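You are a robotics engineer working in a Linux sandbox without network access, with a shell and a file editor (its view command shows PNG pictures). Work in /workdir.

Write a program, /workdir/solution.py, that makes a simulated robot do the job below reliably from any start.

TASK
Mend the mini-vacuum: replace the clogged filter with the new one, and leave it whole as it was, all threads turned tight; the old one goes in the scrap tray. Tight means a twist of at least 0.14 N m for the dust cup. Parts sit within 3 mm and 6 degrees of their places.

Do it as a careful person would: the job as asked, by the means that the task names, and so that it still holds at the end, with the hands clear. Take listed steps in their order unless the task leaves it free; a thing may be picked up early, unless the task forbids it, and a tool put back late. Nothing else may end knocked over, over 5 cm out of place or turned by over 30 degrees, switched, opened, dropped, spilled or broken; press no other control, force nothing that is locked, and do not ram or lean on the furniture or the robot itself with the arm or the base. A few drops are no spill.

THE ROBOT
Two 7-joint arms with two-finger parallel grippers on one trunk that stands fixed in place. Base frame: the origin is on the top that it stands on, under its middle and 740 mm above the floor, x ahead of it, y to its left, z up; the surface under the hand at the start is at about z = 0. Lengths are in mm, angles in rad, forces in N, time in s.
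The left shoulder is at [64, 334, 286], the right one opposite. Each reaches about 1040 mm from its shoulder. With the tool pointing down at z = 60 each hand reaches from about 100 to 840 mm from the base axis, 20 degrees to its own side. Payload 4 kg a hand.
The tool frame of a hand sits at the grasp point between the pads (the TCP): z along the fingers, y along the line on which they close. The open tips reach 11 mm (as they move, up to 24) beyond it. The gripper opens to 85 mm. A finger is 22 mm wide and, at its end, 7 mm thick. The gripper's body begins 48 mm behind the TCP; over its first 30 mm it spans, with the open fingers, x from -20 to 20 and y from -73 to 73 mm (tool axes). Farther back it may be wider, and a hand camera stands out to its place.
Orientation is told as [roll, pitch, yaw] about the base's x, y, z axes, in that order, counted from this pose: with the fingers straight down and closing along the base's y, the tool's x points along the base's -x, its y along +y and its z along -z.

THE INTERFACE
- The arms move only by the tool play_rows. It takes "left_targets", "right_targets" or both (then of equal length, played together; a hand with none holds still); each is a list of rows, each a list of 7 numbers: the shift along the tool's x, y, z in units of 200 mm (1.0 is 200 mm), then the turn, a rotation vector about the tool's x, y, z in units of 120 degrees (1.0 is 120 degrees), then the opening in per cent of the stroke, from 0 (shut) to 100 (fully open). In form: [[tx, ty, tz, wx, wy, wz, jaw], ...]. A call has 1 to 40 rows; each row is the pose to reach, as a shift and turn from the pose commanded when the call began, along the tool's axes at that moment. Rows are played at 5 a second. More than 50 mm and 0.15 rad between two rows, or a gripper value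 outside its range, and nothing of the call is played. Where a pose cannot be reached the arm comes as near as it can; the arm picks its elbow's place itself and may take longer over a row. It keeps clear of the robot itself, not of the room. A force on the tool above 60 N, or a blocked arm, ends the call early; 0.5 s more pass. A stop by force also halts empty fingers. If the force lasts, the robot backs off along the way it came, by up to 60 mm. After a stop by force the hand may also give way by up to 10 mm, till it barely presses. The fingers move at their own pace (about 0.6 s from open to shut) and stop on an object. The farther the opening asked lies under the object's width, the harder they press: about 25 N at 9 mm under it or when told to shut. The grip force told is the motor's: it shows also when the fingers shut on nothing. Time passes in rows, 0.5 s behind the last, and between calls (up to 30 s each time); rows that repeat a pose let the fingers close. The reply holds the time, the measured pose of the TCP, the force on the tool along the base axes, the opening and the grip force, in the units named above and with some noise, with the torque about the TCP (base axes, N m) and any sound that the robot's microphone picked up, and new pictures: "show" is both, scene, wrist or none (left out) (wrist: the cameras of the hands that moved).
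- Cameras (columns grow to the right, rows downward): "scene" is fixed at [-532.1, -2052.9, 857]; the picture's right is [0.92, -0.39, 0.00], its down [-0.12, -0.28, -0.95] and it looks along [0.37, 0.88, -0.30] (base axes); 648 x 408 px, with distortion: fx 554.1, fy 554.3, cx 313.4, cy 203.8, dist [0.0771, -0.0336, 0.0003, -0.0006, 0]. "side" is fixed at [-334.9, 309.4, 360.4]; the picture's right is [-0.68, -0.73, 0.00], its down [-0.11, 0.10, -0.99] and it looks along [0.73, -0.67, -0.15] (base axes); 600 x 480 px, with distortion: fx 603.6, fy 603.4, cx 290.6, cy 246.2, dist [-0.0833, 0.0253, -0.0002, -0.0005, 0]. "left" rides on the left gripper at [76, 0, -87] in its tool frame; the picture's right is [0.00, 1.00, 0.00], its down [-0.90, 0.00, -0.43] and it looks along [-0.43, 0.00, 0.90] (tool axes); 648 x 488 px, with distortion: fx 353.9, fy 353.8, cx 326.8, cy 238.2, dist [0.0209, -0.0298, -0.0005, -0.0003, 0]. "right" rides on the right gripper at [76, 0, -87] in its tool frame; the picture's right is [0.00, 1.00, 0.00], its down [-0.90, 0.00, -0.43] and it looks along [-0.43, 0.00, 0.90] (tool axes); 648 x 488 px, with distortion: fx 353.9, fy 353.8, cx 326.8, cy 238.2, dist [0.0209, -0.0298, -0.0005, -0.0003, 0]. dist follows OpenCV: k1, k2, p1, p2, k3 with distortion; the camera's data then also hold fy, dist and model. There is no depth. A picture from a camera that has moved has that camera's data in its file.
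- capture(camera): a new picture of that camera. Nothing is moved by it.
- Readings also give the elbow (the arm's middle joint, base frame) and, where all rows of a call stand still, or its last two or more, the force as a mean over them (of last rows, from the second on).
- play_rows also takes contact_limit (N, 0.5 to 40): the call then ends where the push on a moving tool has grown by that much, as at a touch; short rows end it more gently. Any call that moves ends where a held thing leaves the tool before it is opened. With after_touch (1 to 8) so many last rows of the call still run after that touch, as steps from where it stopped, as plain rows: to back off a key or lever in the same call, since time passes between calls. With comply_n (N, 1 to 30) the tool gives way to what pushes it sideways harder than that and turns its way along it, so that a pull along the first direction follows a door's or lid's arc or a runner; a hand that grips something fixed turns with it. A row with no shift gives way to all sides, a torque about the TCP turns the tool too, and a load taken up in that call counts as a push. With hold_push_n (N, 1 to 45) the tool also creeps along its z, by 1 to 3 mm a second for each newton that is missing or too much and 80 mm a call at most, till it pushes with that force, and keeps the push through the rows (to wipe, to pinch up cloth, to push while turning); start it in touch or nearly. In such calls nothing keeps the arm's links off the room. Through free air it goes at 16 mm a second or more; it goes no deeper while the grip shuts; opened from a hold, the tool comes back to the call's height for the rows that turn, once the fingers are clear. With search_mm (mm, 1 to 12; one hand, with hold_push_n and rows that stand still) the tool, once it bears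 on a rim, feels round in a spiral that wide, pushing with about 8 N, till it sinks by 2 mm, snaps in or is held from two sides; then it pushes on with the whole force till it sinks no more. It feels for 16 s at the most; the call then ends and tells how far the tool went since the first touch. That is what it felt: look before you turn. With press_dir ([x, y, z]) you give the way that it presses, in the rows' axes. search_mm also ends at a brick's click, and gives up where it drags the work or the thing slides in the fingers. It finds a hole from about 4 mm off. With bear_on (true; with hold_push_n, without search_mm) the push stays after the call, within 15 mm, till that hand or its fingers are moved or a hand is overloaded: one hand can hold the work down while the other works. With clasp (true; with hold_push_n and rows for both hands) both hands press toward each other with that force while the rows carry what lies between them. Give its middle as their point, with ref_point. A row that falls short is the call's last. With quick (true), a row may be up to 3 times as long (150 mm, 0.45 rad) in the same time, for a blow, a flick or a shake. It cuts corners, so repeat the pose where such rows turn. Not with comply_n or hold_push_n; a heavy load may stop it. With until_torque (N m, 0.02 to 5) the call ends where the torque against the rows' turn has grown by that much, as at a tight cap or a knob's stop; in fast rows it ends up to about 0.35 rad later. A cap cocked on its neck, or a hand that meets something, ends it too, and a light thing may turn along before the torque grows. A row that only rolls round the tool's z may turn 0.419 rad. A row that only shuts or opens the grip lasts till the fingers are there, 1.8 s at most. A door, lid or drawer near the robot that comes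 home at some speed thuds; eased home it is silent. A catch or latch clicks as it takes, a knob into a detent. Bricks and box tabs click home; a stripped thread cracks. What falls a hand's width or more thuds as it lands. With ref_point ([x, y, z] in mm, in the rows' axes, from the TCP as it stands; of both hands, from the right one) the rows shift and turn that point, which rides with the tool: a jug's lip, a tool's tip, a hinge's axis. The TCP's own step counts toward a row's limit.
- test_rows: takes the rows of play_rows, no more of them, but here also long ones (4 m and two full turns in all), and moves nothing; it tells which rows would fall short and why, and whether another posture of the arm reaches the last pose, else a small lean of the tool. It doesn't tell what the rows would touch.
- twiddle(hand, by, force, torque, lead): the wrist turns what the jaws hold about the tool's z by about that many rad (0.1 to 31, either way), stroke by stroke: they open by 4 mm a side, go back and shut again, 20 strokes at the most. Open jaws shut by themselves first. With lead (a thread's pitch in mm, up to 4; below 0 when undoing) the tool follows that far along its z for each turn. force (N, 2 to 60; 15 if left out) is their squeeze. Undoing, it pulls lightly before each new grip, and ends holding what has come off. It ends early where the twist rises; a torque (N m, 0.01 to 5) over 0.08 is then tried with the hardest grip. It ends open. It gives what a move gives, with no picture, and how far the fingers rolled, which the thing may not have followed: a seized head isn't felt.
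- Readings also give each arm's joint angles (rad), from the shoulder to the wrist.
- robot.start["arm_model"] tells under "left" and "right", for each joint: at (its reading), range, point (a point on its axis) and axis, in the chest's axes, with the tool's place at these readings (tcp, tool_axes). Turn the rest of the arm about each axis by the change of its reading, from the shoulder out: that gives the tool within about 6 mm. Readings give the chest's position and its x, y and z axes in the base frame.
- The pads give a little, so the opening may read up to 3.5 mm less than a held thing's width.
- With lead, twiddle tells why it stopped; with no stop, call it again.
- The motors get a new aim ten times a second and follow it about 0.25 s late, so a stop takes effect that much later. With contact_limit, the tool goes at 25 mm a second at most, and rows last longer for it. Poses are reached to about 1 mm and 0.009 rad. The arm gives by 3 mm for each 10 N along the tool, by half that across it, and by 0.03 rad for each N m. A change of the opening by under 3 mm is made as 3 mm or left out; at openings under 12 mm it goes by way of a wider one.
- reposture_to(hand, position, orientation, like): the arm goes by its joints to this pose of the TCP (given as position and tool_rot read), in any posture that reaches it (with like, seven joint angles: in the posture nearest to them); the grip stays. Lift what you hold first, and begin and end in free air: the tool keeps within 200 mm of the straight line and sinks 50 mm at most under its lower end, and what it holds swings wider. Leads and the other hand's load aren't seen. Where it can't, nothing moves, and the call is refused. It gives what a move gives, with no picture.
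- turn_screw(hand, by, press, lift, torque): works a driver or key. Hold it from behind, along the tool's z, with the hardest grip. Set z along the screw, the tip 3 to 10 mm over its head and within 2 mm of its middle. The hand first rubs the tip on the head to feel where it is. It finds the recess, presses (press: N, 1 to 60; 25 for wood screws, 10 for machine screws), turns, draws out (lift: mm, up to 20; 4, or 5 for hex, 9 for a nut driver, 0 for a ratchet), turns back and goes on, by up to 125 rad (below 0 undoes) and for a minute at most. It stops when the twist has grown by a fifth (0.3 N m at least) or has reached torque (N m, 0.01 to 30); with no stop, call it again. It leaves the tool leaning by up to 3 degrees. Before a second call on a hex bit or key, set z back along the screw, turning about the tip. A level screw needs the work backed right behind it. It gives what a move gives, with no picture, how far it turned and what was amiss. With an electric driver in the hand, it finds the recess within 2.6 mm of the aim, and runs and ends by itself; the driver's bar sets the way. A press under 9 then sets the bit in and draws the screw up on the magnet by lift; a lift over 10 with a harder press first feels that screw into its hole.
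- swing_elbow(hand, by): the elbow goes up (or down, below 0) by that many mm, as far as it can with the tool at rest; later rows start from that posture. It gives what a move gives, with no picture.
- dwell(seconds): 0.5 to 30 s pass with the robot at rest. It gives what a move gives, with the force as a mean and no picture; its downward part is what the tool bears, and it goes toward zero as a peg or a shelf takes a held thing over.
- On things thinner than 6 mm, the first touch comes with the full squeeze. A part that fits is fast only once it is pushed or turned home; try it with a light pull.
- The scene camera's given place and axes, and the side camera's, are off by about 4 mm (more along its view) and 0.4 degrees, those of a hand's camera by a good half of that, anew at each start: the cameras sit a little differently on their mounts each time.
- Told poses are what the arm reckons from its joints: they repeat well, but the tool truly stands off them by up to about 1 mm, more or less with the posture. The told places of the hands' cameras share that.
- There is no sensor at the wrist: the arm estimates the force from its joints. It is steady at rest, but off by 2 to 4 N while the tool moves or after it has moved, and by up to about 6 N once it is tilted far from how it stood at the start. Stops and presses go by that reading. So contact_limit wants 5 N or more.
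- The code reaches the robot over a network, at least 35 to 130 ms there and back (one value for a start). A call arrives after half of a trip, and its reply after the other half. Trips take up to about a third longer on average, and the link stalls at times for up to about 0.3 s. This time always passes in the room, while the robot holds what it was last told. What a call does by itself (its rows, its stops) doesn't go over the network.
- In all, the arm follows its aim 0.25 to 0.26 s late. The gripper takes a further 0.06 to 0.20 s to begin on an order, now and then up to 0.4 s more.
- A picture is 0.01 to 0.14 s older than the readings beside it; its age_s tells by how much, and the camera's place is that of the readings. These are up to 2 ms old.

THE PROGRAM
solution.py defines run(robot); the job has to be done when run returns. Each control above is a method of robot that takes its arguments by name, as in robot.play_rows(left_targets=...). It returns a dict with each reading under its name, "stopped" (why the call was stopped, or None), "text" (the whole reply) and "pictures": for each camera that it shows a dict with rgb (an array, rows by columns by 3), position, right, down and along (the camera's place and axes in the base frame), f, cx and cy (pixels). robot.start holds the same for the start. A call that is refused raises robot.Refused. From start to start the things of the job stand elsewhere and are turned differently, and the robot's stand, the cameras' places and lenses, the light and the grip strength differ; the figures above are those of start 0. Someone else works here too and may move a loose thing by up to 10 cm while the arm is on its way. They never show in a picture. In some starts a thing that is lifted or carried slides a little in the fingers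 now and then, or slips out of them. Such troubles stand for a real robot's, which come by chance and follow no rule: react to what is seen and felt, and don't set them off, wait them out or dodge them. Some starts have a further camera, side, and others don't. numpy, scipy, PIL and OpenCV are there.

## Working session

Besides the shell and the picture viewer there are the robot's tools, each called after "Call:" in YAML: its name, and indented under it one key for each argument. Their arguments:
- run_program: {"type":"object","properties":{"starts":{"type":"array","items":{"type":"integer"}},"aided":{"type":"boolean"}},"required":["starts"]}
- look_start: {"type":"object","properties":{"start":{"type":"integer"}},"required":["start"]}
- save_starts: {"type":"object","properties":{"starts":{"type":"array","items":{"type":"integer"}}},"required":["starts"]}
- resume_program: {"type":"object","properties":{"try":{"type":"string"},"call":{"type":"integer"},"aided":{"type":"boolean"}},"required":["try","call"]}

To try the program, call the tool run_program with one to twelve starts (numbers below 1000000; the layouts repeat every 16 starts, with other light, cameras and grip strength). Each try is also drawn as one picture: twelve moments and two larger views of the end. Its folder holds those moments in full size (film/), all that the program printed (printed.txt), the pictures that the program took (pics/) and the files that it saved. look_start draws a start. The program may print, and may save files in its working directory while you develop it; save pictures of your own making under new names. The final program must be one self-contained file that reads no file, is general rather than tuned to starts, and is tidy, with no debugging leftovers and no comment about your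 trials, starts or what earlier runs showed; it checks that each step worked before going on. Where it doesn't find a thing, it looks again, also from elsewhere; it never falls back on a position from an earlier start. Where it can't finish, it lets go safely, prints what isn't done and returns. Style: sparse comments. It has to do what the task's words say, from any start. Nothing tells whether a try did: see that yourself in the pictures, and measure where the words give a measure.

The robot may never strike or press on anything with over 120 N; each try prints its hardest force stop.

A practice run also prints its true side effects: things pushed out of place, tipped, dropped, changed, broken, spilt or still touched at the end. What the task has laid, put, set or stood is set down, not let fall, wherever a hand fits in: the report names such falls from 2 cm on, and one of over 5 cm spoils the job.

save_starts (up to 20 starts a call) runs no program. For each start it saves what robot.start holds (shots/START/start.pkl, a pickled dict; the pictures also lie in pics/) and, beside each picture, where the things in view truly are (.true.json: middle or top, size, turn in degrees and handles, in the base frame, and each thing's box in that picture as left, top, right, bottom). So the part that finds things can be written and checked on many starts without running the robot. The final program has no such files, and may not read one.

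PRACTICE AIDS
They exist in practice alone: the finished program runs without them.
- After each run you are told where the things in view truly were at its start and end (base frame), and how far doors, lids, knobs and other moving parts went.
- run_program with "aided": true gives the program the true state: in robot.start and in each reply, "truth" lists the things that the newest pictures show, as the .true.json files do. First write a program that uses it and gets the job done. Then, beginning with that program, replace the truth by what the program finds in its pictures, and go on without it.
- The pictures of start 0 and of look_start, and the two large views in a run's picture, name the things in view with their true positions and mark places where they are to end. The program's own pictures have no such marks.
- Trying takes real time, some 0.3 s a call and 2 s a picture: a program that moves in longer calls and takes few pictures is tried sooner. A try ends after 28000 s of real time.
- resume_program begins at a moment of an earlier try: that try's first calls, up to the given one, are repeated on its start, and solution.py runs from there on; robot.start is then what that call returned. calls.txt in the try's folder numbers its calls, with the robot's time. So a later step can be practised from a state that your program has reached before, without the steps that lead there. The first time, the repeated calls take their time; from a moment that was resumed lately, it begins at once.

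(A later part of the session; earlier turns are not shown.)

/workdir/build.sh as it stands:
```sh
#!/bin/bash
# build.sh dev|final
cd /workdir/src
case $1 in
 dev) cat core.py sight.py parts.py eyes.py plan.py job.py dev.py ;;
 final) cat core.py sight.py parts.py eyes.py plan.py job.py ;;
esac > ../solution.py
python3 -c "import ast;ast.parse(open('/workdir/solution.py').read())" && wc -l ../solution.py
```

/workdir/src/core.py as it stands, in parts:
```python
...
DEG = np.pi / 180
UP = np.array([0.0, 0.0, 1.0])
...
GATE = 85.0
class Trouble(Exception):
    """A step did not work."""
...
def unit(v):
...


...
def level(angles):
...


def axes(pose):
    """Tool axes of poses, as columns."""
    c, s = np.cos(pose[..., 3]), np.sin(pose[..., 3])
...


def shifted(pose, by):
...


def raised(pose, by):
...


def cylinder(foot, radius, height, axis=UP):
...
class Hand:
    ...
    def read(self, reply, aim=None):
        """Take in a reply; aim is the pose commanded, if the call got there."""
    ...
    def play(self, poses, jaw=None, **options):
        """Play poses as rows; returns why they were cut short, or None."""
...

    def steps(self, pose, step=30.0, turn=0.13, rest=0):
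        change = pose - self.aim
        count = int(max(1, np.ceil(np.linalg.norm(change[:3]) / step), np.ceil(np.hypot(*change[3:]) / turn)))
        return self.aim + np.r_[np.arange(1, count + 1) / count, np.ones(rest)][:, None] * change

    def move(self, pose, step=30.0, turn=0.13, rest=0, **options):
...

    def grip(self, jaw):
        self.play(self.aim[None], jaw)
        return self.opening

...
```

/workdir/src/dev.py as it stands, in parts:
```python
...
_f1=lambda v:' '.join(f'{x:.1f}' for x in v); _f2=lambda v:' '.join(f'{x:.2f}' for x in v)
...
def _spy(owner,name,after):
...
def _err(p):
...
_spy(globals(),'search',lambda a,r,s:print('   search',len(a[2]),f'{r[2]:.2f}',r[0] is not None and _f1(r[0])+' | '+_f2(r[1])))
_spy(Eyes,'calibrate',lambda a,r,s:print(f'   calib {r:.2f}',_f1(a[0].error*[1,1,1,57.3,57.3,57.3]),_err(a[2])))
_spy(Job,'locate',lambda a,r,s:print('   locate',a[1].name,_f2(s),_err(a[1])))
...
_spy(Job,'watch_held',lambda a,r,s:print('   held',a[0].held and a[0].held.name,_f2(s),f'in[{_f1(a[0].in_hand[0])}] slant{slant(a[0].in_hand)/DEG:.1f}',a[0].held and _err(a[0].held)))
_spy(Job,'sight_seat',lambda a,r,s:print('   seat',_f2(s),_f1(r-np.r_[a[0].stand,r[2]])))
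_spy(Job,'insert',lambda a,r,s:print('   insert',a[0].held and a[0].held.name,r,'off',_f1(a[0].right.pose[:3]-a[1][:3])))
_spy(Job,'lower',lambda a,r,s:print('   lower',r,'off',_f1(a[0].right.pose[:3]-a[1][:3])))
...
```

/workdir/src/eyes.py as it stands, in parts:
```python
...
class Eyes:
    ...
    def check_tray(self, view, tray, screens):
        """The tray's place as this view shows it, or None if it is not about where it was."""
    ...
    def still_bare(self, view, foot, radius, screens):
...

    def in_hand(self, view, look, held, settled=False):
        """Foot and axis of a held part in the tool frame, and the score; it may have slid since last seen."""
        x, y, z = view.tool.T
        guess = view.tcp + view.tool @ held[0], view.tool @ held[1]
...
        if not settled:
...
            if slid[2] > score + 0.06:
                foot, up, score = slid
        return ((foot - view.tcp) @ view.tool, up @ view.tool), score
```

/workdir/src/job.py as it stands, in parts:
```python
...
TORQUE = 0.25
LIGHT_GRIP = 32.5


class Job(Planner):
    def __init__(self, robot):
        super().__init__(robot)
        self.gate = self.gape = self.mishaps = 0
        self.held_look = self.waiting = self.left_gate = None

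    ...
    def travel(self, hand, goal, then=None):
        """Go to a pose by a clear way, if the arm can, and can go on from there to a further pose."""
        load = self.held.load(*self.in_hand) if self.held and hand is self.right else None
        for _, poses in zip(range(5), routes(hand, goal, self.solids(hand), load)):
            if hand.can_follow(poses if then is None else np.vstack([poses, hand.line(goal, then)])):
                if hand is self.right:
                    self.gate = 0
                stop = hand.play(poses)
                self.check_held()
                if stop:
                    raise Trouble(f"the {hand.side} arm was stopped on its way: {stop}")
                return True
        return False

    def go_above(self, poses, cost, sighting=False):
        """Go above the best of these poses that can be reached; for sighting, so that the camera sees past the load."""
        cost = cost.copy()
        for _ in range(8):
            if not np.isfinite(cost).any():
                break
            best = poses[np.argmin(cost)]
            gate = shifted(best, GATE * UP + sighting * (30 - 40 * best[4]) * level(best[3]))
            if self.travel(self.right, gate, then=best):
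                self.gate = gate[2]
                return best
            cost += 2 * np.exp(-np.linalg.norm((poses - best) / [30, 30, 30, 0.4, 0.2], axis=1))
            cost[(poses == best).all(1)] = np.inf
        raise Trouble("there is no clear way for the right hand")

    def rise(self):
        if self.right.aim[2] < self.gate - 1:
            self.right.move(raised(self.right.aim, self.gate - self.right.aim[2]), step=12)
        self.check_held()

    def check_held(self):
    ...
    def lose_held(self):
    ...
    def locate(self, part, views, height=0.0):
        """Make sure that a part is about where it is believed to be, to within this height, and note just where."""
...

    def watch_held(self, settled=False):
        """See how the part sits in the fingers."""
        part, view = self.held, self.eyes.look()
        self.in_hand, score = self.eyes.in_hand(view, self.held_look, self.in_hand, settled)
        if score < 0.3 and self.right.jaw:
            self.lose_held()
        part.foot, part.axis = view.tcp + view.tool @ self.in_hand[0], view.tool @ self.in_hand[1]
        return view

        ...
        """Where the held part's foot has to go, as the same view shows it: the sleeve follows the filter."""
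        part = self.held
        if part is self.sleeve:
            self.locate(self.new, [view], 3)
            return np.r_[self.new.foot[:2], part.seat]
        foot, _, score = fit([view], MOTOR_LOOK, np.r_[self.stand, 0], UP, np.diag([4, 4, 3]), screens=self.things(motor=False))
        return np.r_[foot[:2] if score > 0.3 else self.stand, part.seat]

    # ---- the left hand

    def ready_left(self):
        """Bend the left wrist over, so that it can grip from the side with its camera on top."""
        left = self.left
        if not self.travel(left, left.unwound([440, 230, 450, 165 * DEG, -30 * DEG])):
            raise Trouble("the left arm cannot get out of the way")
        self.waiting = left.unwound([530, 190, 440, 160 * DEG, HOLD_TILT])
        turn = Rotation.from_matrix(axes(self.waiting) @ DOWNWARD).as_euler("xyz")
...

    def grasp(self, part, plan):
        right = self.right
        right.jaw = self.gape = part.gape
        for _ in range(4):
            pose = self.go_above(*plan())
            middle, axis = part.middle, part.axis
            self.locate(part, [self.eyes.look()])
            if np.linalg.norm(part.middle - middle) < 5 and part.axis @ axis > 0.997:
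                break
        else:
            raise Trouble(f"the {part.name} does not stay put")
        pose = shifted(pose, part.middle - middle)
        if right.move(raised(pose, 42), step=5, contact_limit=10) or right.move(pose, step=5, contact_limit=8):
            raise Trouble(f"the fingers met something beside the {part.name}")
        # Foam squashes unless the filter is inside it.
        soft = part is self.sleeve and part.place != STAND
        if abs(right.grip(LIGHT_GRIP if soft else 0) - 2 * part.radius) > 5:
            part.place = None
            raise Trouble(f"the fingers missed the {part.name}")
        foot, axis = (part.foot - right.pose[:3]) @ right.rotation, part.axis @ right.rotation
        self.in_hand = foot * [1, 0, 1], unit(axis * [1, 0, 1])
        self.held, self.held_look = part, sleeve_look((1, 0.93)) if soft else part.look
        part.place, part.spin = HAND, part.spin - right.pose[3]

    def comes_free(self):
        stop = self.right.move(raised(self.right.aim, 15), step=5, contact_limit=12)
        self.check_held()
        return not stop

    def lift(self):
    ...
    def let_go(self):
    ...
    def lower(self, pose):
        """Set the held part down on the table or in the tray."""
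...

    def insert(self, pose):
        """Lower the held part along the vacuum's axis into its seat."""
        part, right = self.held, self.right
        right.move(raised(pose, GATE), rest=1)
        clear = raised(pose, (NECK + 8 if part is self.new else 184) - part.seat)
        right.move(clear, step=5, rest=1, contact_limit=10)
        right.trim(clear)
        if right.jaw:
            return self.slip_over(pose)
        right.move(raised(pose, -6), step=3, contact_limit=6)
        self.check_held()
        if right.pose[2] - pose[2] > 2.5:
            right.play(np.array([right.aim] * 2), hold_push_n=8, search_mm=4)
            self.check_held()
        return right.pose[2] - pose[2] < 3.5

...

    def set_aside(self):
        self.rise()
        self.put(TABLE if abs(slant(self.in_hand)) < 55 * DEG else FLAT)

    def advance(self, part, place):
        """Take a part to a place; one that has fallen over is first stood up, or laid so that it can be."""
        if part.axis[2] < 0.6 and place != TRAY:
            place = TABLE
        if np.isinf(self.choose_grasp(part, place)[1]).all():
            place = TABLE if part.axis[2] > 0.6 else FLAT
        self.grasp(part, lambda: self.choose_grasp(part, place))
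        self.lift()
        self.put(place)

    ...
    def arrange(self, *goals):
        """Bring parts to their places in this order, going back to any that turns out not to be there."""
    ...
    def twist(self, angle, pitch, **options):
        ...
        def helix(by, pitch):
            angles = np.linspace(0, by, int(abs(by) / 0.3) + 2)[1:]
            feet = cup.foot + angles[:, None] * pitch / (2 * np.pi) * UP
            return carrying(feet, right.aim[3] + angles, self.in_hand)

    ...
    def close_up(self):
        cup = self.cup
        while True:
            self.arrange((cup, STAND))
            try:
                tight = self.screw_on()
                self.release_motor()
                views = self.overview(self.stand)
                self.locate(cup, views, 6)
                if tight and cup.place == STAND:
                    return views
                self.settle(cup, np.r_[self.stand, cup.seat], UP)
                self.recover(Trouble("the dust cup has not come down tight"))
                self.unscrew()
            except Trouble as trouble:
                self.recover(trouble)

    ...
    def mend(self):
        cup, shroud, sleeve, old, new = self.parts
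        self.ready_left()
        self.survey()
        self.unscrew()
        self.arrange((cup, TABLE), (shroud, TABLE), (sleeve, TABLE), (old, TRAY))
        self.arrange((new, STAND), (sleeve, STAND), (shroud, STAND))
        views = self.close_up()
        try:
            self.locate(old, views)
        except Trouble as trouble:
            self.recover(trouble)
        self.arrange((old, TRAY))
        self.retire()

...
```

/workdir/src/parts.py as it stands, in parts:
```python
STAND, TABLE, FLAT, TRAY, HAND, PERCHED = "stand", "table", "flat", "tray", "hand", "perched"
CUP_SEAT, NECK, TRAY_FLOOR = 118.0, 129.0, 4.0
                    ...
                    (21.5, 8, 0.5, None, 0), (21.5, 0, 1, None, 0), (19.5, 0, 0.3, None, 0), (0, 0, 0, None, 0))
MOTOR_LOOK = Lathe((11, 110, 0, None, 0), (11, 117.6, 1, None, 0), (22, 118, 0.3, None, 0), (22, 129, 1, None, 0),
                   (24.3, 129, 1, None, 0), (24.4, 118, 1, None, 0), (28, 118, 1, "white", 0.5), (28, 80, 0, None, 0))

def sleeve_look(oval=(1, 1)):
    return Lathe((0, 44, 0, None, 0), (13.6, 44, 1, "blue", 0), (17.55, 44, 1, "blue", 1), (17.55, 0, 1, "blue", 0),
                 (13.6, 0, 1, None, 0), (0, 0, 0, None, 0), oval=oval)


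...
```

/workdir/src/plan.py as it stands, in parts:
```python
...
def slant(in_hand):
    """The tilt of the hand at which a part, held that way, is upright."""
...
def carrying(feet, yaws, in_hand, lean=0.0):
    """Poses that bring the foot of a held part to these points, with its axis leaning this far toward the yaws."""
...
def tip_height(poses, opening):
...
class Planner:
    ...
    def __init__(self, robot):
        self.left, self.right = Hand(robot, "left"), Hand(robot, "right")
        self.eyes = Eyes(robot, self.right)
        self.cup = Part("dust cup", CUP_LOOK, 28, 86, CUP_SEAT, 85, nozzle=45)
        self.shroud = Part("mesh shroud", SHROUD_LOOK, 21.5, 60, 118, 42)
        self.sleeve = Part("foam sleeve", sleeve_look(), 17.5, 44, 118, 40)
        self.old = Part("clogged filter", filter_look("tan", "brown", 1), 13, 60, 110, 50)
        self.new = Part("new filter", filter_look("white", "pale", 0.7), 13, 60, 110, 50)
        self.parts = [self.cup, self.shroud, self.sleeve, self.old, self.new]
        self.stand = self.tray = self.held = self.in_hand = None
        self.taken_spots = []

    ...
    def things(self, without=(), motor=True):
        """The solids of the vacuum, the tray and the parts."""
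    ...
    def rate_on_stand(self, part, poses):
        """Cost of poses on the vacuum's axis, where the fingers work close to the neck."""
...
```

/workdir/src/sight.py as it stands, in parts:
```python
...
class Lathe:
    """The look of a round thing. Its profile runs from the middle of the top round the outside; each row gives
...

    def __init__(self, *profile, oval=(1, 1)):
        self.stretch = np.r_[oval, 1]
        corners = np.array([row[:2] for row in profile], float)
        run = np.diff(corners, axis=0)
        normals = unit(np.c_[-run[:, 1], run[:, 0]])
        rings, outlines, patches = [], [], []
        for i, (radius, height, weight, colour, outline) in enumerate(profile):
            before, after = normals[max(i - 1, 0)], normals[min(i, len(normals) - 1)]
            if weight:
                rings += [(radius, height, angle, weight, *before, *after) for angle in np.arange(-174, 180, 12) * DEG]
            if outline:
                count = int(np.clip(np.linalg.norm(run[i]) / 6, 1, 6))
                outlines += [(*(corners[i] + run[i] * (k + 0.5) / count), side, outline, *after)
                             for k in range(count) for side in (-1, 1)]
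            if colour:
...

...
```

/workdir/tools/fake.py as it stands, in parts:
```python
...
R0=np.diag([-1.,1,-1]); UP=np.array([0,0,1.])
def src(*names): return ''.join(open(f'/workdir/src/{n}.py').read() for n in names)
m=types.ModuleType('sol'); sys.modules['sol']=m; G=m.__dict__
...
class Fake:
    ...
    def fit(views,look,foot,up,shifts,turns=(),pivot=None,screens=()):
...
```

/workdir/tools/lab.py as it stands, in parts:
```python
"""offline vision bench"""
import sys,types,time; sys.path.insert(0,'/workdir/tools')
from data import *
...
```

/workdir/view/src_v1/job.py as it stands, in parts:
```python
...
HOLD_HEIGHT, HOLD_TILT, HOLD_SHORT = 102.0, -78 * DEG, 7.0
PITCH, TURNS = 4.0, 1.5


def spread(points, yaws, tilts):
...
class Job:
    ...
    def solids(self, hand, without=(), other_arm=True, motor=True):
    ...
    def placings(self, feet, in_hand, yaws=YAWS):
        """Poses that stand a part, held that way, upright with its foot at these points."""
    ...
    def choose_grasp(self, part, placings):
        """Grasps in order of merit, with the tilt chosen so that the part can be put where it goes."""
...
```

View /workdir/view/a.png

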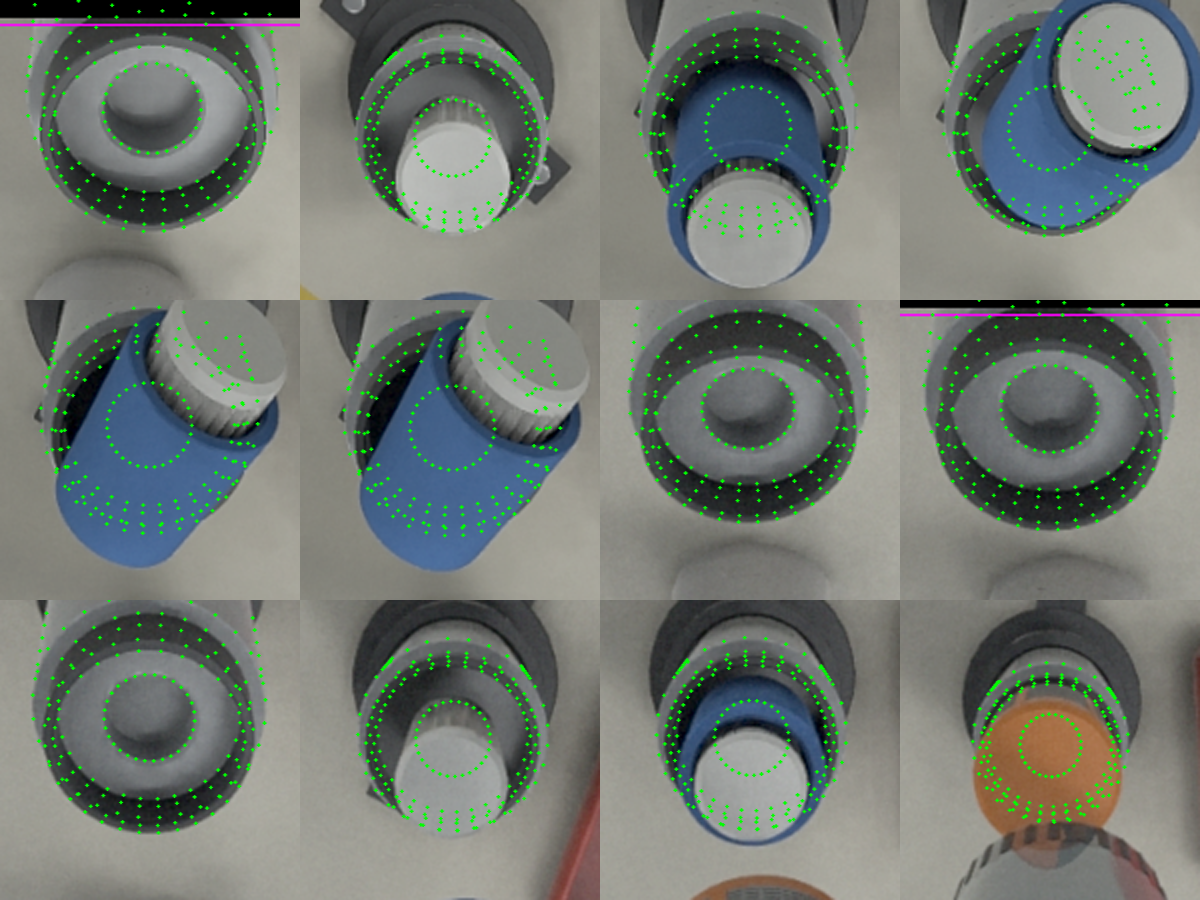

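```bash
cd /workdir && cat > tools/ed.py <<'E'
def sub(f,a,b):
    f='/workdir/src/'+f+'.py'; s=open(f).read(); assert s.count(a)==1,(f,s.count(a),a); open(f,'w').write(s.replace(a,b))
def between(f,a,b,new):
    """replace from the start of a up to (not including) b"""
    f='/workdir/src/'+f+'.py'; s=open(f).read(); assert s.count(a)==1,(f,s.count(a),a); i=s.index(a); j=s.index(b,i+1); open(f,'w').write(s[:i]+new+s[j:])
E
python3 - <<'E'
import sys; sys.path.insert(0,'/workdir/tools')
from ed import *
between('core','    def steps(self','    def grip(self','''    def move(self, *stops, step=30.0, turn=0.13, rest=0, **options):
        """Go straight from stop to stop."""
        poses = []
        for a, b in zip((self.aim,) + stops, stops):
            count = int(max(1, np.ceil(np.linalg.norm((b - a)[:3]) / step), np.ceil(np.hypot(*(b - a)[3:]) / turn)))
            poses += list(np.linspace(a, b, count + 1)[1:])
        return self.play(np.array(poses + [stops[-1]] * rest), **options)

    def reckon(self):
        """In free air the reading tells what is commanded, which is not known well after a stop or a push."""
        shift = self.pose - self.aim
        turn = Rotation.from_matrix(self.aim_rotation.T @ self.rotation).as_rotvec()
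        self.aim = self.aim + shift * np.clip(np.linalg.norm(shift[:3]) / 2, 0.3, 1)
        turn *= np.clip(np.linalg.norm(turn) / 0.02, 0.3, 1)
        self.aim_rotation = self.aim_rotation @ Rotation.from_rotvec(turn).as_matrix()

    def trim(self, pose):
        """In free air, take out the error that is left at a pose."""
        if np.linalg.norm(self.pose[:3] - pose[:3]) > 0.8:
            self.reckon()
            self.move(pose, rest=1)

''')
between('parts','MOTOR_LOOK =','\n\ndef sleeve_look','''MOTOR_LOOK = Lathe((11, 110, 0, None, 0), (11, 117.6, 1, "dark", 0), (22, 118, 0.3, "dark", 0), (22, 129, 1, None, 0),
                   (24.3, 129, 1, "dark", 0), (24.4, 118, 1, None, 0), (28, 118, 1, "white", 0.5), (28, 80, 0, None, 0))
''')
sub('parts','def sleeve_look(oval=(1, 1)):','def sleeve_look(width=SLEEVE_WIDTH):')
sub('parts','(0, 0, 0, None, 0), oval=oval)','(0, 0, 0, None, 0), squash=min(width / SLEEVE_WIDTH, 1))')
sub('parts','PITCH, TURNS = 4.0, 1.5\n','PITCH, TURNS = 4.0, 1.5\nSLEEVE_WIDTH = 35.1\n')
sub('sight','''    def __init__(self, *profile, oval=(1, 1)):
        self.stretch = np.r_[oval, 1]''','''    def __init__(self, *profile, squash=1.0):
        self.stretch = np.array([1, squash, 1])''')
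sub('plan','17.5, 44, 118, 40)','17.5, 44, 118, 38)')
sub('job','LIGHT_GRIP = 32.5\n','''LIGHT_GRIP = 32.5
# The way of the sleeve's mouth over the filter's cap: offset toward its low side, height and lean.
HOOK = [(3, 10, 0.3), (3, 2, 0.3), (1, 0.5, 0.3), (-1, 0, 0.3), (-1, -3, 0.15), (-0.7, -6, 0), (0, -20, 0)]
''')
sub('job','self.held_look = self.waiting =','self.waiting =')
sub('job','''                if stop:
                    raise Trouble(f"the {hand.side} arm was stopped on its way: {stop}")
                return True''','''                if stop:
                    raise Trouble(f"the {hand.side} arm was stopped on its way: {stop}")
                hand.reckon()
                return True''')
sub('job','''            gate = shifted(best, GATE * UP + sighting * (30 - 40 * best[4]) * level(best[3]))
''','''            aside = np.interp(best[4], [-0.87, 0, 0.87], [65, 32, -22]) + 1.3 * (self.held.radius - 17) if sighting else 0
            gate = shifted(best, GATE * UP + aside * level(best[3]))
''')
sub('job','''step=12)
        self.check_held()''','''step=12)
            self.right.reckon()
        self.check_held()''')
between('job','    def watch_held','    # ---- the left hand','''    def watch_held(self):
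        """See how the part sits in the fingers."""
        part, view = self.held, self.eyes.look()
        look = sleeve_look(self.right.opening) if part is self.sleeve else part.look
        self.in_hand, score = self.eyes.in_hand(view, look, self.in_hand)
        if score < 0.3 and self.right.jaw:
            self.lose_held()
        part.foot, part.axis = view.tcp + view.tool @ self.in_hand[0], view.tool @ self.in_hand[1]
        return view

    def sight_seat(self, view):
        """The middle of the part that the held one goes over, and that of its seat."""
        below = {self.sleeve: self.new, self.shroud: self.sleeve, self.cup: self.shroud}.get(self.held)
        if self.held in (self.new, self.shroud):
            foot, _, score = fit([view], MOTOR_LOOK, np.r_[self.stand, 0], UP, np.diag([4, 4, 3]),
                                 screens=self.things(motor=False))
            self.stand = foot[:2] if score > 0.4 else self.stand
        if below is None:
            return self.stand, self.stand
        self.locate(below, [view], 3)
        if below.place != STAND:
            raise Trouble(f"the {below.name} is not in its seat")
        return below.foot[:2], self.stand if self.held is self.shroud else below.foot[:2]

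''')
between('job','    def grasp(self','    def comes_free','''    def approach(self, part, plan):
        """Bring the open fingers round a part, looking twice on the way, as it may be moved meanwhile."""
        right = self.right
        right.jaw = self.gape = part.gape
        for _ in range(4):
            pose = self.go_above(*plan())
            for height in (42, 0):
                middle, axis = part.middle, part.axis
                self.locate(part, [self.eyes.look()])
                if np.linalg.norm(part.middle - middle) > 5 or part.axis @ axis < 0.997:
                    break
                pose = shifted(pose, part.middle - middle)
                if right.move(raised(pose, height), step=5, contact_limit=9):
                    raise Trouble(f"the fingers met something beside the {part.name}")
            else:
                return
            self.rise()
        raise Trouble(f"the {part.name} does not stay put")

    def grip_lightly(self):
        """The foam squashes in a grip, and has to stay nearly round to go over the filter."""
        for _ in range(5):
            if self.right.grip(LIGHT_GRIP) > LIGHT_GRIP - 0.6:
                return
            self.right.grip(42)
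        raise Trouble("the foam sleeve gets squashed")

    def grasp(self, part, plan, lightly=False):
        right = self.right
        self.approach(part, plan)
        self.grip_lightly() if lightly else right.grip(0)
        if not (16 if part is self.sleeve else 2 * part.radius - 5) < right.opening < 2 * part.radius + 5:
            part.place = None
            raise Trouble(f"the fingers missed the {part.name}")
        foot, axis = (part.foot - right.pose[:3]) @ right.rotation, part.axis @ right.rotation
        self.held, self.in_hand = part, (foot * [1, 0, 1], unit(axis * [1, 0, 1]))
        part.place, part.spin = HAND, part.spin - right.pose[3]

''')
between('job','    def insert(self','    def set_aside','''    def upright_at(self, centre, height, lean=0.0):
        """The pose that has the foot of the held part there, at the hand's present yaw."""
        return carrying(np.r_[centre, height][None], self.right.aim[3:4], self.in_hand, lean)[0]

    def insert(self, entry, seat):
        """Lower the held part over what stands on the motor unit and into its seat, feeling for it at the end."""
        part, right = self.held, self.right
        home = self.upright_at(seat, part.seat)
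        if tip_height(home, right.opening) < NECK - 1:
            return False
        way = [(seat, NECK)] if part is self.new else [(entry, 184), (entry, 152), (seat, NECK + 5)]
        clear, *way = (self.upright_at(centre, height) for centre, height in way)
        right.move(raised(home, GATE), rest=1)
        if right.move(clear, step=5, rest=1, contact_limit=10):
            return False
        right.trim(clear)
        right.move(*way, raised(home, -6), step=3, contact_limit=6)
        for _ in range(2):
            self.check_held()
            if right.pose[2] - home[2] > 2.5:
                right.play(np.array([right.aim] * 2), hold_push_n=8, search_mm=4, press_dir=(-UP @ right.rotation).tolist())
        self.check_held()
        return right.pose[2] - home[2] < 3.5

    def slip_over(self, centre):
        """Hook the sleeve over the filter's cap at a slant, which centres it, then straighten it and slide it down."""
        right, sleeve, cap = self.right, self.sleeve, self.new.seat + self.new.height
        ahead = level(right.aim[3])[:2]
        hooks = np.array([[self.upright_at(centre + side * out * ahead, cap + up, side * lean) for out, up, lean in HOOK]
                          for side in (1, -1)])
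        clear, *way = hooks[np.argmin(self.rate_on_stand(sleeve, hooks[:, 0]))]
        right.move(raised(clear, 15), clear, step=8, rest=1)
        right.trim(clear)
        right.move(*way, step=2.5, turn=0.05, contact_limit=8)
        self.watch_held()
        if sleeve.foot[2] > cap - 8:
            return False
        home = raised(way[-1], sleeve.seat + self.in_hand[0] @ -right.rotation[2] - way[-1][2])
        right.move(raised(home, max(NECK + 1 - tip_height(home, right.opening), -1)), step=4, contact_limit=8)
        return right.pose[2] - home[2] < 15

    def fit_on(self):
        part = self.held
        self.go_above(*self.placings(part, STAND, self.in_hand), sighting=True)
        entry, seat = self.sight_seat(self.watch_held())
        if not (self.slip_over(seat) if part is self.sleeve else self.insert(entry, seat)):
            raise Trouble(f"the {part.name} does not go home")
        self.let_go()
        part.foot, part.axis = np.r_[seat, part.seat], UP
        self.locate(part, [self.eyes.look()], 0 if part is self.cup else 9)

    def put(self, place):
        part = self.held
        planned = self.go_above(*self.placings(part, place, self.in_hand))
        foot, axis = planned[:3] + axes(planned) @ self.in_hand[0], axes(planned) @ self.in_hand[1]
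        lean, spot = slant(self.in_hand) - planned[4], (foot + part.length / 2 * axis) * [1, 1, 0]
        view = self.watch_held()
        if place == TRAY:
            self.tray = self.eyes.check_tray(view, self.tray, part.solids())
            if self.tray is None:
                raise Trouble("the scrap tray is not where it was")
        pose = carrying(foot[None], planned[3:4], self.in_hand, lean)[0]
        if not ((place == TRAY or self.eyes.still_bare(view, spot, part.radius + 2, part.solids())) and self.lower(pose)):
            self.taken_spots.append(cylinder(spot, 20, 60))
            raise Trouble(f"something is in the way of the {part.name}")
        self.let_go()
        part.foot, part.axis = foot, axis if abs(axis[2]) < 0.9 else np.sign(axis[2]) * UP
        self.locate(part, [self.eyes.look()])

''')
sub('job','''        self.grasp(part, lambda: self.choose_grasp(part, place))
        self.lift()
        self.put(place)''','''        self.grasp(part, lambda: self.choose_grasp(part, place), lightly=part is self.sleeve and place == STAND)
        self.lift()
        self.fit_on() if place == STAND else self.put(place)''')
sub('job','int(abs(by) / 0.3) + 2','int(abs(by) / 0.14) + 2')
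sub('job','''            self.arrange((cup, STAND))
''','''            self.arrange(*[(part, STAND) for part in (self.new, self.sleeve, self.shroud, cup)])
''')
sub('job','''        self.arrange((new, STAND), (sleeve, STAND), (shroud, STAND))
''','')
between('eyes','    def in_hand(self','        return ((foot','''    def in_hand(self, view, look, held):
        """Foot and axis of a held part in the tool frame, and the score; it may have slid since last seen."""
        x, y, z = view.tool.T
        guess = view.tcp + view.tool @ held[0], view.tool @ held[1]
        foot, up, score = fit([view], look, *guess, np.array([1.5 * x, y, 1.5 * z]), [1.2 * DEG * y], view.tcp)
        slid = fit([view], look, *guess, np.array([6 * x, y, 10 * z]), [10 * DEG * y], view.tcp)
        if slid[2] > score + 0.06:
            foot, up, score = slid
''')
sub('dev',"_f2(s),_f1(r-np.r_[a[0].stand,r[2]])))","_f2(s),r and _f1(r[1]),r and _f1(r[0]-r[1])))")
sub('dev',"_spy(Job,'insert',lambda a,r,s:print('   insert',a[0].held and a[0].held.name,r,'off',_f1(a[0].right.pose[:3]-a[1][:3])))","""for _n in('insert','slip_over'): _spy(Job,_n,lambda a,r,s:print('   insert',a[0].held and a[0].held.name,r,'off',a[0].held and _f1(a[0].right.pose[:3]+a[0].right.rotation@a[0].in_hand[0]-np.r_[a[-1],a[0].held.seat])))""")
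sub('dev',"print(f'   calib {r:.2f}',_f1(a[0].error*[1,1,1,57.3,57.3,57.3]),_err(a[2])))","print(f'   calib {r:.2f}',_f1(a[0].error*[1,1,1,57.3,57.3,57.3]),_f1(a[2].foot)))")
E
grep -n "steps(\|held_look\|settled\|oval" src/{core,sight,parts,eyes,plan,job}.py; grep -n "\.move(" src/job.py | cut -c1-150; ./build.sh dev && timeout 500 python3 tools/fake.py 0 7 13 2>&1 | cut -c1-400 | head -30
```

```text
53:            self.right.move(raised(self.right.aim, self.gate - self.right.aim[2]), step=12)
210:        if left.move(poses[best], step=5, rest=1, contact_limit=10):
220:            self.left.move(gate, step=15)
237:                if right.move(raised(pose, height), step=5, contact_limit=9):
264:        stop = self.right.move(raised(self.right.aim, 15), step=5, contact_limit=12)
288:        if not right.move(raised(pose, 12), step=5, contact_limit=10):
289:            right.move(raised(pose, -2 if right.jaw else -8), step=2, contact_limit=6)
305:        right.move(raised(home, GATE), rest=1)
306:        if right.move(clear, step=5, rest=1, contact_limit=10):
309:        right.move(*way, raised(home, -6), step=3, contact_limit=6)
324:        right.move(raised(clear, 15), clear, step=8, rest=1)
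326:        right.move(*way, step=2.5, turn=0.05, contact_limit=8)
331:        right.move(raised(home, max(NECK + 1 - tip_height(home, right.opening), -1)), step=4, contact_limit=8)
528:        self.right.move(raised(self.right.aim, 20 - self.right.aim[2]), step=4, contact_limit=6)
1541 ../solution.py
0 [230.0, -200.0] 5s T344  t:dus66 p:dus12 t:dus63 p:dus(136,-44)144 t:mes-144 p:mes(122,82)-120 t:foa-144 p:foa(-46,96)-96 t:clo-144/10 p:clo(44,-144)168/10 t:new(-86,-163)162/40 p:new-144/40 t:foa(-46,96)-108 p:foa-144 t:mes(122,82)-120 p:mes-144 t:dus(136,-44)-162 p:dus-144 t:dus66 p:dus63 t:dus12 p:dus63 t:dus170 
7 [280.0, -300.0] 7s T347  t:dus36 p:dus-18 t:dus33 p:dus(136,-114)168 t:mes-174 p:mes(122,82)-120 t:foa-174 p:foa(136,-2)144 t:clo-174/10 p:clo(-11,-128)126/10 t:new(-133,-43)162/40 p:new-174/40 t:foa(136,-2)144 p:foa-174 t:mes(122,82)-120 p:mes-174 t:dus(136,-114)168 p:dus-174 t:dus36 p:dus33 t:dus-18 p:dus33 t:dus-166 
13 [280.0, -250.0] 7s T353  t:dus48 p:dus-5 t:dus45 p:dus(24,-184)96 t:mes-162/20 p:mes(-172,96)-96/20 t:foa-162 p:foa(136,96)-96 t:clo-162 p:clo(131,-93)156 t:new(60,55)-174 p:new-162 t:foa(136,96)-108 p:foa-162 t:mes(-172,96)-96/20 p:mes-162/20 t:dus(24,-184)90 p:dus-162 t:dus48 p:dus45 t:dus-5 p:dus45 t:dus-147 
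```

```bash
cd /workdir && python3 - <<'E'
import sys; sys.path.insert(0,'/workdir/tools')
from ed import *
sub('job',"home = raised(way[-1], sleeve.seat + self.in_hand[0] @ -right.rotation[2] - way[-1][2])","home = raised(right.aim, sleeve.seat - sleeve.foot[2])")
E
./build.sh dev
```

```text
1541 ../solution.py
```

Call:
run_program:
  starts: [0,7,13,2,9,118]
  aided: true

```text
start 0: the program ran to its end; ended at 431 s after 229 calls; force stops 0; side effects: none; picture: runs/033_start0/film.png
truly, at the start (base frame, mm): vacuum motor unit middle [230.0, -200.0, 69.0], turned -90.0 degrees; new filter middle [144.0, -363.0, 30.0], turned -21.0 degrees; dust cup middle [230.0, -200.0, 168.0], turned -90.0 degrees; crevice nozzle middle [230.0, -200.0, 227.0], turned -90.0 degrees; scrap top [274.0, -344.0, 4.0], turned -104.0 degrees; light switch rocker middle [685.0, -650.0, 453.0], turned to 7.0 degrees (shut -7.0, open 7.0); mophead leaflet middle [339.0, -660.0, 133.0], turned -90.0 degrees; green spray head middle [385.0, 9.0, 56.0], turned -90.0 degrees; blue spray head middle [310.0, 9.0, 56.0], turned -90.0 degrees; scrap tray middle [274.0, -344.0, 15.0], turned -104.0 degrees; yellow spray head middle [235.0, 9.0, 56.0], turned -90.0 degrees; vacuum leaflet middle [563.0, -239.0, 133.0], turned -90.0 degrees; peg board middle [310.0, 5.0, 26.0], turned -90.0 degrees; swivel post middle [120.0, -450.0, 28.0], turned 0.0 degrees
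truly, at the end (base frame, mm): vacuum motor unit middle [230.0, -200.0, 69.0], turned -82.0 degrees; new filter middle [229.0, -200.0, 140.0], turned 45.0 degrees; dust cup middle [230.0, -200.0, 168.0], turned 143.0 degrees; crevice nozzle middle [230.0, -200.0, 227.0], turned 143.0 degrees; clogged filter middle [276.0, -343.0, 34.0], turned -132.0 degrees; scrap top [274.0, -344.0, 4.0], turned -104.0 degrees; sprayer leaflet middle [569.0, 250.0, 133.0], turned -90.0 degrees; yellow spray head middle [235.0, 9.0, 56.0], turned -90.0 degrees; dosing cup middle [155.0, -5.0, 28.0], turned -90.0 degrees; blue spray head middle [310.0, 9.0, 56.0], turned -90.0 degrees; scrap tray middle [274.0, -344.0, 15.0], turned -104.0 degrees; green spray head middle [385.0, 9.0, 56.0], turned -90.0 degrees; green screw collar middle [155.0, 70.0, 18.0], turned -90.0 degrees; peg board middle [310.0, 5.0, 26.0], turned -90.0 degrees
truly, parts that move: light switch rocker turns from -7 (shut) to 7 (open) degrees: 7 at the start, 7 to 7 on the way, 7 at the end
calls 229 sim 431 real 737 cpu 22  Done:

start 7: the program ran to its end; ended at 422 s after 229 calls; force stops 0; side effects: none; picture: runs/033_start7/film.png
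truly, at the start (base frame, mm): vacuum motor unit middle [280.0, -300.0, 69.0], turned -90.0 degrees; new filter middle [140.0, -341.0, 30.0], turned -48.0 degrees; dust cup middle [280.0, -300.0, 168.0], turned -90.0 degrees; crevice nozzle middle [280.0, -300.0, 227.0], turned -90.0 degrees; scrap top [269.0, -428.0, 4.0], turned 15.0 degrees; scrap tray middle [269.0, -428.0, 15.0], turned 15.0 degrees; blue spray head middle [360.0, -91.0, 56.0], turned -90.0 degrees; green spray head middle [435.0, -91.0, 56.0], turned -90.0 degrees; yellow spray head middle [285.0, -91.0, 56.0], turned -90.0 degrees; vacuum leaflet middle [610.0, -313.0, 133.0], turned -90.0 degrees; swivel post middle [170.0, -550.0, 28.0], turned 0.0 degrees; mophead leaflet middle [389.0, -760.0, 133.0], turned -90.0 degrees; peg board middle [360.0, -95.0, 26.0], turned -90.0 degrees; dosing cup middle [205.0, -105.0, 28.0], turned -90.0 degrees; cloth gripper middle [90.0, -550.0, 8.0], turned -90.0 degrees; green screw collar middle [205.0, -30.0, 18.0], turned -90.0 degrees
truly, at the end (base frame, mm): vacuum motor unit middle [280.0, -299.0, 69.0], turned -73.0 degrees; new filter middle [281.0, -299.0, 140.0], turned -5.0 degrees; dust cup middle [280.0, -299.0, 168.0], turned -153.0 degrees; crevice nozzle middle [280.0, -299.0, 227.0], turned -153.0 degrees; clogged filter middle [269.0, -428.0, 34.0], turned -151.0 degrees; scrap top [269.0, -428.0, 4.0], turned 15.0 degrees; yellow spray head middle [285.0, -91.0, 56.0], turned -90.0 degrees; sprayer leaflet middle [619.0, 150.0, 133.0], turned -90.0 degrees; blue spray head middle [360.0, -91.0, 56.0], turned -90.0 degrees; dosing cup middle [205.0, -105.0, 28.0], turned -90.0 degrees; green spray head middle [435.0, -91.0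, 56.0], turned -90.0 degrees; scrap tray middle [269.0, -428.0, 15.0], turned 15.0 degrees; green screw collar middle [205.0, -30.0, 18.0], turned -90.0 degrees; peg board middle [360.0, -95.0, 26.0], turned -90.0 degrees; yellow bottle middle [450.0, 360.0, 61.0], turned -90.0 degrees
calls 229 sim 422 real 715 cpu 23  Done:

start 13: the program ran to its end; ended at 362 s after 224 calls; force stops 0; side effects: sv shroud on the floor; picture: runs/033_start13/film.png
truly, at the start (base frame, mm): vacuum motor unit middle [280.0, -250.0, 69.0], turned -90.0 degrees; new filter middle [340.0, -195.0, 30.0], turned -22.0 degrees; dust cup middle [280.0, -250.0, 168.0], turned -90.0 degrees; crevice nozzle middle [280.0, -250.0, 227.0], turned -90.0 degrees; scrap top [411.0, -343.0, 4.0], turned -88.0 degrees; green spray head middle [435.0, -41.0, 56.0], turned -90.0 degrees; blue spray head middle [360.0, -41.0, 56.0], turned -90.0 degrees; yellow spray head middle [285.0, -41.0, 56.0], turned -90.0 degrees; peg board middle [360.0, -45.0, 26.0], turned -90.0 degrees; vacuum leaflet middle [597.0, -267.0, 133.0], turned -89.0 degrees; mophead leaflet middle [389.0, -710.0, 133.0], turned -90.0 degrees; light switch rocker middle [735.0, -700.0, 453.0], turned to 7.0 degrees (shut -7.0, open 7.0); sprayer leaflet middle [619.0, 200.0, 133.0], turned -90.0 degrees; dosing cup middle [205.0, -55.0, 28.0], turned -90.0 degrees; scrap tray middle [411.0, -343.0, 15.0], turned -88.0 degrees
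truly, at the end (base frame, mm): vacuum motor unit middle [281.0, -250.0, 69.0], turned -89.0 degrees; new filter middle [281.0, -251.0, 140.0], turned -11.0 degrees; foam sleeve middle [280.0, -251.0, 140.0], turned -80.0 degrees; dust cup middle [304.0, -420.0, 50.0], turned -98.0 degrees; crevice nozzle middle [304.0, -420.0, 109.0], turned -98.0 degrees; clogged filter middle [412.0, -343.0, 34.0], turned -131.0 degrees; scrap top [412.0, -343.0, 4.0], turned -88.0 degrees; sprayer leaflet middle [619.0, 200.0, 133.0], turned -90.0 degrees; dosing cup middle [205.0, -55.0, 28.0], turned -90.0 degrees; yellow spray head middle [285.0, -41.0, 56.0], turned -90.0 degrees; green spray head middle [435.0, -41.0, 56.0], turned -90.0 degrees
truly, parts that move: light switch rocker turns from -7 (shut) to 7 (open) degrees: 7 at the start, 7 to 7 on the way, 7 at the end
calls 224 sim 362 real 503 cpu 40  the mesh shroud slipped out of the fingers. | Not finished, because the mesh shroud is not to be seen.

start 2: the program ran to its end; ended at 421 s after 228 calls; force stops 0; side effects: none; picture: runs/033_start2/film.png
truly, at the start (base frame, mm): vacuum motor unit middle [230.0, -200.0, 69.0], turned -90.0 degrees; new filter middle [188.0, -133.0, 30.0], turned 31.0 degrees; dust cup middle [230.0, -200.0, 168.0], turned -90.0 degrees; crevice nozzle middle [230.0, -200.0, 227.0], turned -90.0 degrees; scrap top [229.0, -348.0, 4.0], turned -94.0 degrees; mophead leaflet middle [339.0, -660.0, 133.0], turned -90.0 degrees; green spray head middle [385.0, 9.0, 56.0], turned -90.0 degrees; blue spray head middle [310.0, 9.0, 56.0], turned -90.0 degrees; light switch rocker middle [685.0, -650.0, 453.0], turned to 7.0 degrees (shut -7.0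, open 7.0); yellow spray head middle [235.0, 9.0, 56.0], turned -90.0 degrees; vacuum leaflet middle [560.0, -231.0, 133.0], turned -90.0 degrees; peg board middle [310.0, 5.0, 26.0], turned -90.0 degrees; scrap tray middle [229.0, -348.0, 15.0], turned -94.0 degrees; swivel post middle [120.0, -450.0, 28.0], turned 0.0 degrees
truly, at the end (base frame, mm): vacuum motor unit middle [231.0, -200.0, 69.0], turned -73.0 degrees; new filter middle [231.0, -201.0, 140.0], turned -19.0 degrees; dust cup middle [231.0, -200.0, 168.0], turned -156.0 degrees; crevice nozzle middle [231.0, -200.0, 227.0], turned -156.0 degrees; clogged filter middle [230.0, -348.0, 34.0], turned -156.0 degrees; scrap top [229.0, -348.0, 4.0], turned -94.0 degrees; sprayer leaflet middle [569.0, 250.0, 133.0], turned -90.0 degrees; yellow spray head middle [235.0, 9.0, 56.0], turned -90.0 degrees; dosing cup middle [155.0, -5.0, 28.0], turned -90.0 degrees; blue spray head middle [310.0, 9.0, 56.0], turned -90.0 degrees; scrap tray middle [229.0, -348.0, 15.0], turned -94.0 degrees; green spray head middle [385.0, 9.0, 56.0], turned -90.0 degrees; green screw collar middle [155.0, 70.0, 18.0], turned -90.0 degrees; peg board middle [310.0, 5.0, 26.0], turned -90.0 degrees; swivel post middle [120.0, -450.0, 28.0], turned 0.0 degrees
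truly, parts that move: light switch rocker turns from -7 (shut) to 7 (open) degrees: 7 at the start, 7 to 7 on the way, 7 at the end
calls 228 sim 420 real 752 cpu 20  Done:

start 9: the program ran to its end; ended at 256 s after 151 calls; force stops 0; side effects: none; picture: runs/033_start9/film.png
truly, at the start (base frame, mm): vacuum motor unit middle [230.0, -200.0, 69.0], turned -90.0 degrees; new filter middle [309.0, -181.0, 30.0], turned -3.0 degrees; dust cup middle [230.0, -200.0, 168.0], turned -90.0 degrees; crevice nozzle middle [230.0, -200.0, 227.0], turned -90.0 degrees; scrap top [278.0, -350.0, 4.0], turned -124.0 degrees; light switch rocker middle [685.0, -650.0, 453.0], turned to 7.0 degrees (shut -7.0, open 7.0); mophead leaflet middle [339.0, -660.0, 133.0], turned -90.0 degrees; green spray head middle [385.0, 9.0, 56.0], turned -90.0 degrees; blue spray head middle [310.0, 9.0, 56.0], turned -90.0 degrees; yellow spray head middle [235.0, 9.0, 56.0], turned -90.0 degrees; scrap tray middle [278.0, -350.0, 15.0], turned -124.0 degrees; vacuum leaflet middle [546.0, -221.0, 133.0], turned -91.0 degrees; peg board middle [310.0, 5.0, 26.0], turned -90.0 degrees
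truly, at the end (base frame, mm): vacuum motor unit middle [230.0, -200.0, 69.0], turned -90.0 degrees; new filter middle [230.0, -200.0, 140.0], turned -20.0 degrees; foam sleeve middle [235.0, -197.0, 183.0], turned -85.0 degrees; mesh shroud middle [366.0, -102.0, 30.0], turned -42.0 degrees; dust cup middle [380.0, -286.0, 50.0], turned -15.0 degrees; crevice nozzle middle [380.0, -286.0, 109.0], turned -15.0 degrees; clogged filter middle [280.0, -348.0, 34.0], turned -138.0 degrees; scrap top [278.0, -350.0, 4.0], turned -124.0 degrees; yellow spray head middle [235.0, 9.0, 56.0], turned -90.0 degrees; blue spray head middle [310.0, 9.0, 56.0], turned -90.0 degrees; scrap tray middle [278.0, -350.0, 15.0], turned -124.0 degrees; sprayer leaflet middle [569.0, 250.0, 133.0], turned -90.0 degrees; green spray head middle [385.0, 9.0, 56.0], turned -90.0 degrees; dosing cup middle [155.0, -5.0, 28.0], turned -90.0 degrees; peg board middle [310.0, 5.0, 26.0], turned -90.0 degrees; vacuum leaflet middle [546.0, -221.0, 133.0], turned -91.0 degrees
truly, parts that move: light switch rocker turns from -7 (shut) to 7 (open) degrees: 7 at the start, 7 to 7 on the way, 7 at the end
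calls 151 sim 256 real 396 cpu 19  there is no clear way for the right hand. | there is no clear way for the right hand. | there is no clear way for the right hand. | there is no clear way for the right hand. | there is no clear way for the right hand. | Not finished, because there is no clear way for the right hand.

start 118: the program ran to its end; ended at 272 s after 151 calls; force stops 0; side effects: none; picture: runs/033_start118/film.png
truly, at the start (base frame, mm): vacuum motor unit middle [330.0, -200.0, 69.0], turned -90.0 degrees; new filter middle [188.0, -392.0, 30.0], turned 53.0 degrees; dust cup middle [330.0, -200.0, 168.0], turned -90.0 degrees; crevice nozzle middle [330.0, -200.0, 227.0], turned -90.0 degrees; scrap top [330.0, -357.0, 4.0], turned -95.0 degrees; blue spray head middle [410.0, 9.0, 56.0], turned -90.0 degrees; yellow spray head middle [335.0, 9.0, 56.0], turned -90.0 degrees; green spray head middle [485.0, 9.0, 56.0], turned -90.0 degrees; scrap tray middle [330.0, -357.0, 15.0], turned -95.0 degrees; swivel post middle [220.0, -450.0, 28.0], turned 0.0 degrees; mophead leaflet middle [439.0, -660.0, 133.0], turned -90.0 degrees; dosing cup middle [255.0, -5.0, 28.0], turned -90.0 degrees; peg board middle [410.0, 5.0, 26.0], turned -90.0 degrees
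truly, at the end (base frame, mm): vacuum motor unit middle [330.0, -200.0, 69.0], turned -90.0 degrees; new filter middle [330.0, -200.0, 140.0], turned 166.0 degrees; foam sleeve middle [331.0, -201.0, 140.0], turned -92.0 degrees; mesh shroud middle [452.0, -118.0, 30.0], turned -54.0 degrees; dust cup middle [466.0, -314.0, 50.0], turned 0.0 degrees; crevice nozzle middle [466.0, -314.0, 109.0], turned 0.0 degrees; clogged filter middle [331.0, -357.0, 34.0], turned -120.0 degrees; scrap top [330.0, -357.0, 4.0], turned -95.0 degrees; yellow spray head middle [335.0, 9.0, 56.0], turned -90.0 degrees; blue spray head middle [410.0, 9.0, 56.0], turned -90.0 degrees; scrap tray middle [330.0, -357.0, 15.0], turned -95.0 degrees; green spray head middle [485.0, 9.0, 56.0], turned -90.0 degrees; dosing cup middle [255.0, -5.0, 28.0], turned -90.0 degrees; sprayer leaflet middle [669.0, 250.0, 133.0], turned -90.0 degrees; peg board middle [410.0, 5.0, 26.0], turned -90.0 degrees; vacuum leaflet middle [650.0, -215.0, 133.0], turned -86.0 degrees
calls 151 sim 272 real 399 cpu 20  there is no clear way for the right hand. | there is no clear way for the right hand. | there is no clear way for the right hand. | there is no clear way for the right hand. | there is no clear way for the right hand. | Not finished, because there is no clear way for the right hand.
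```

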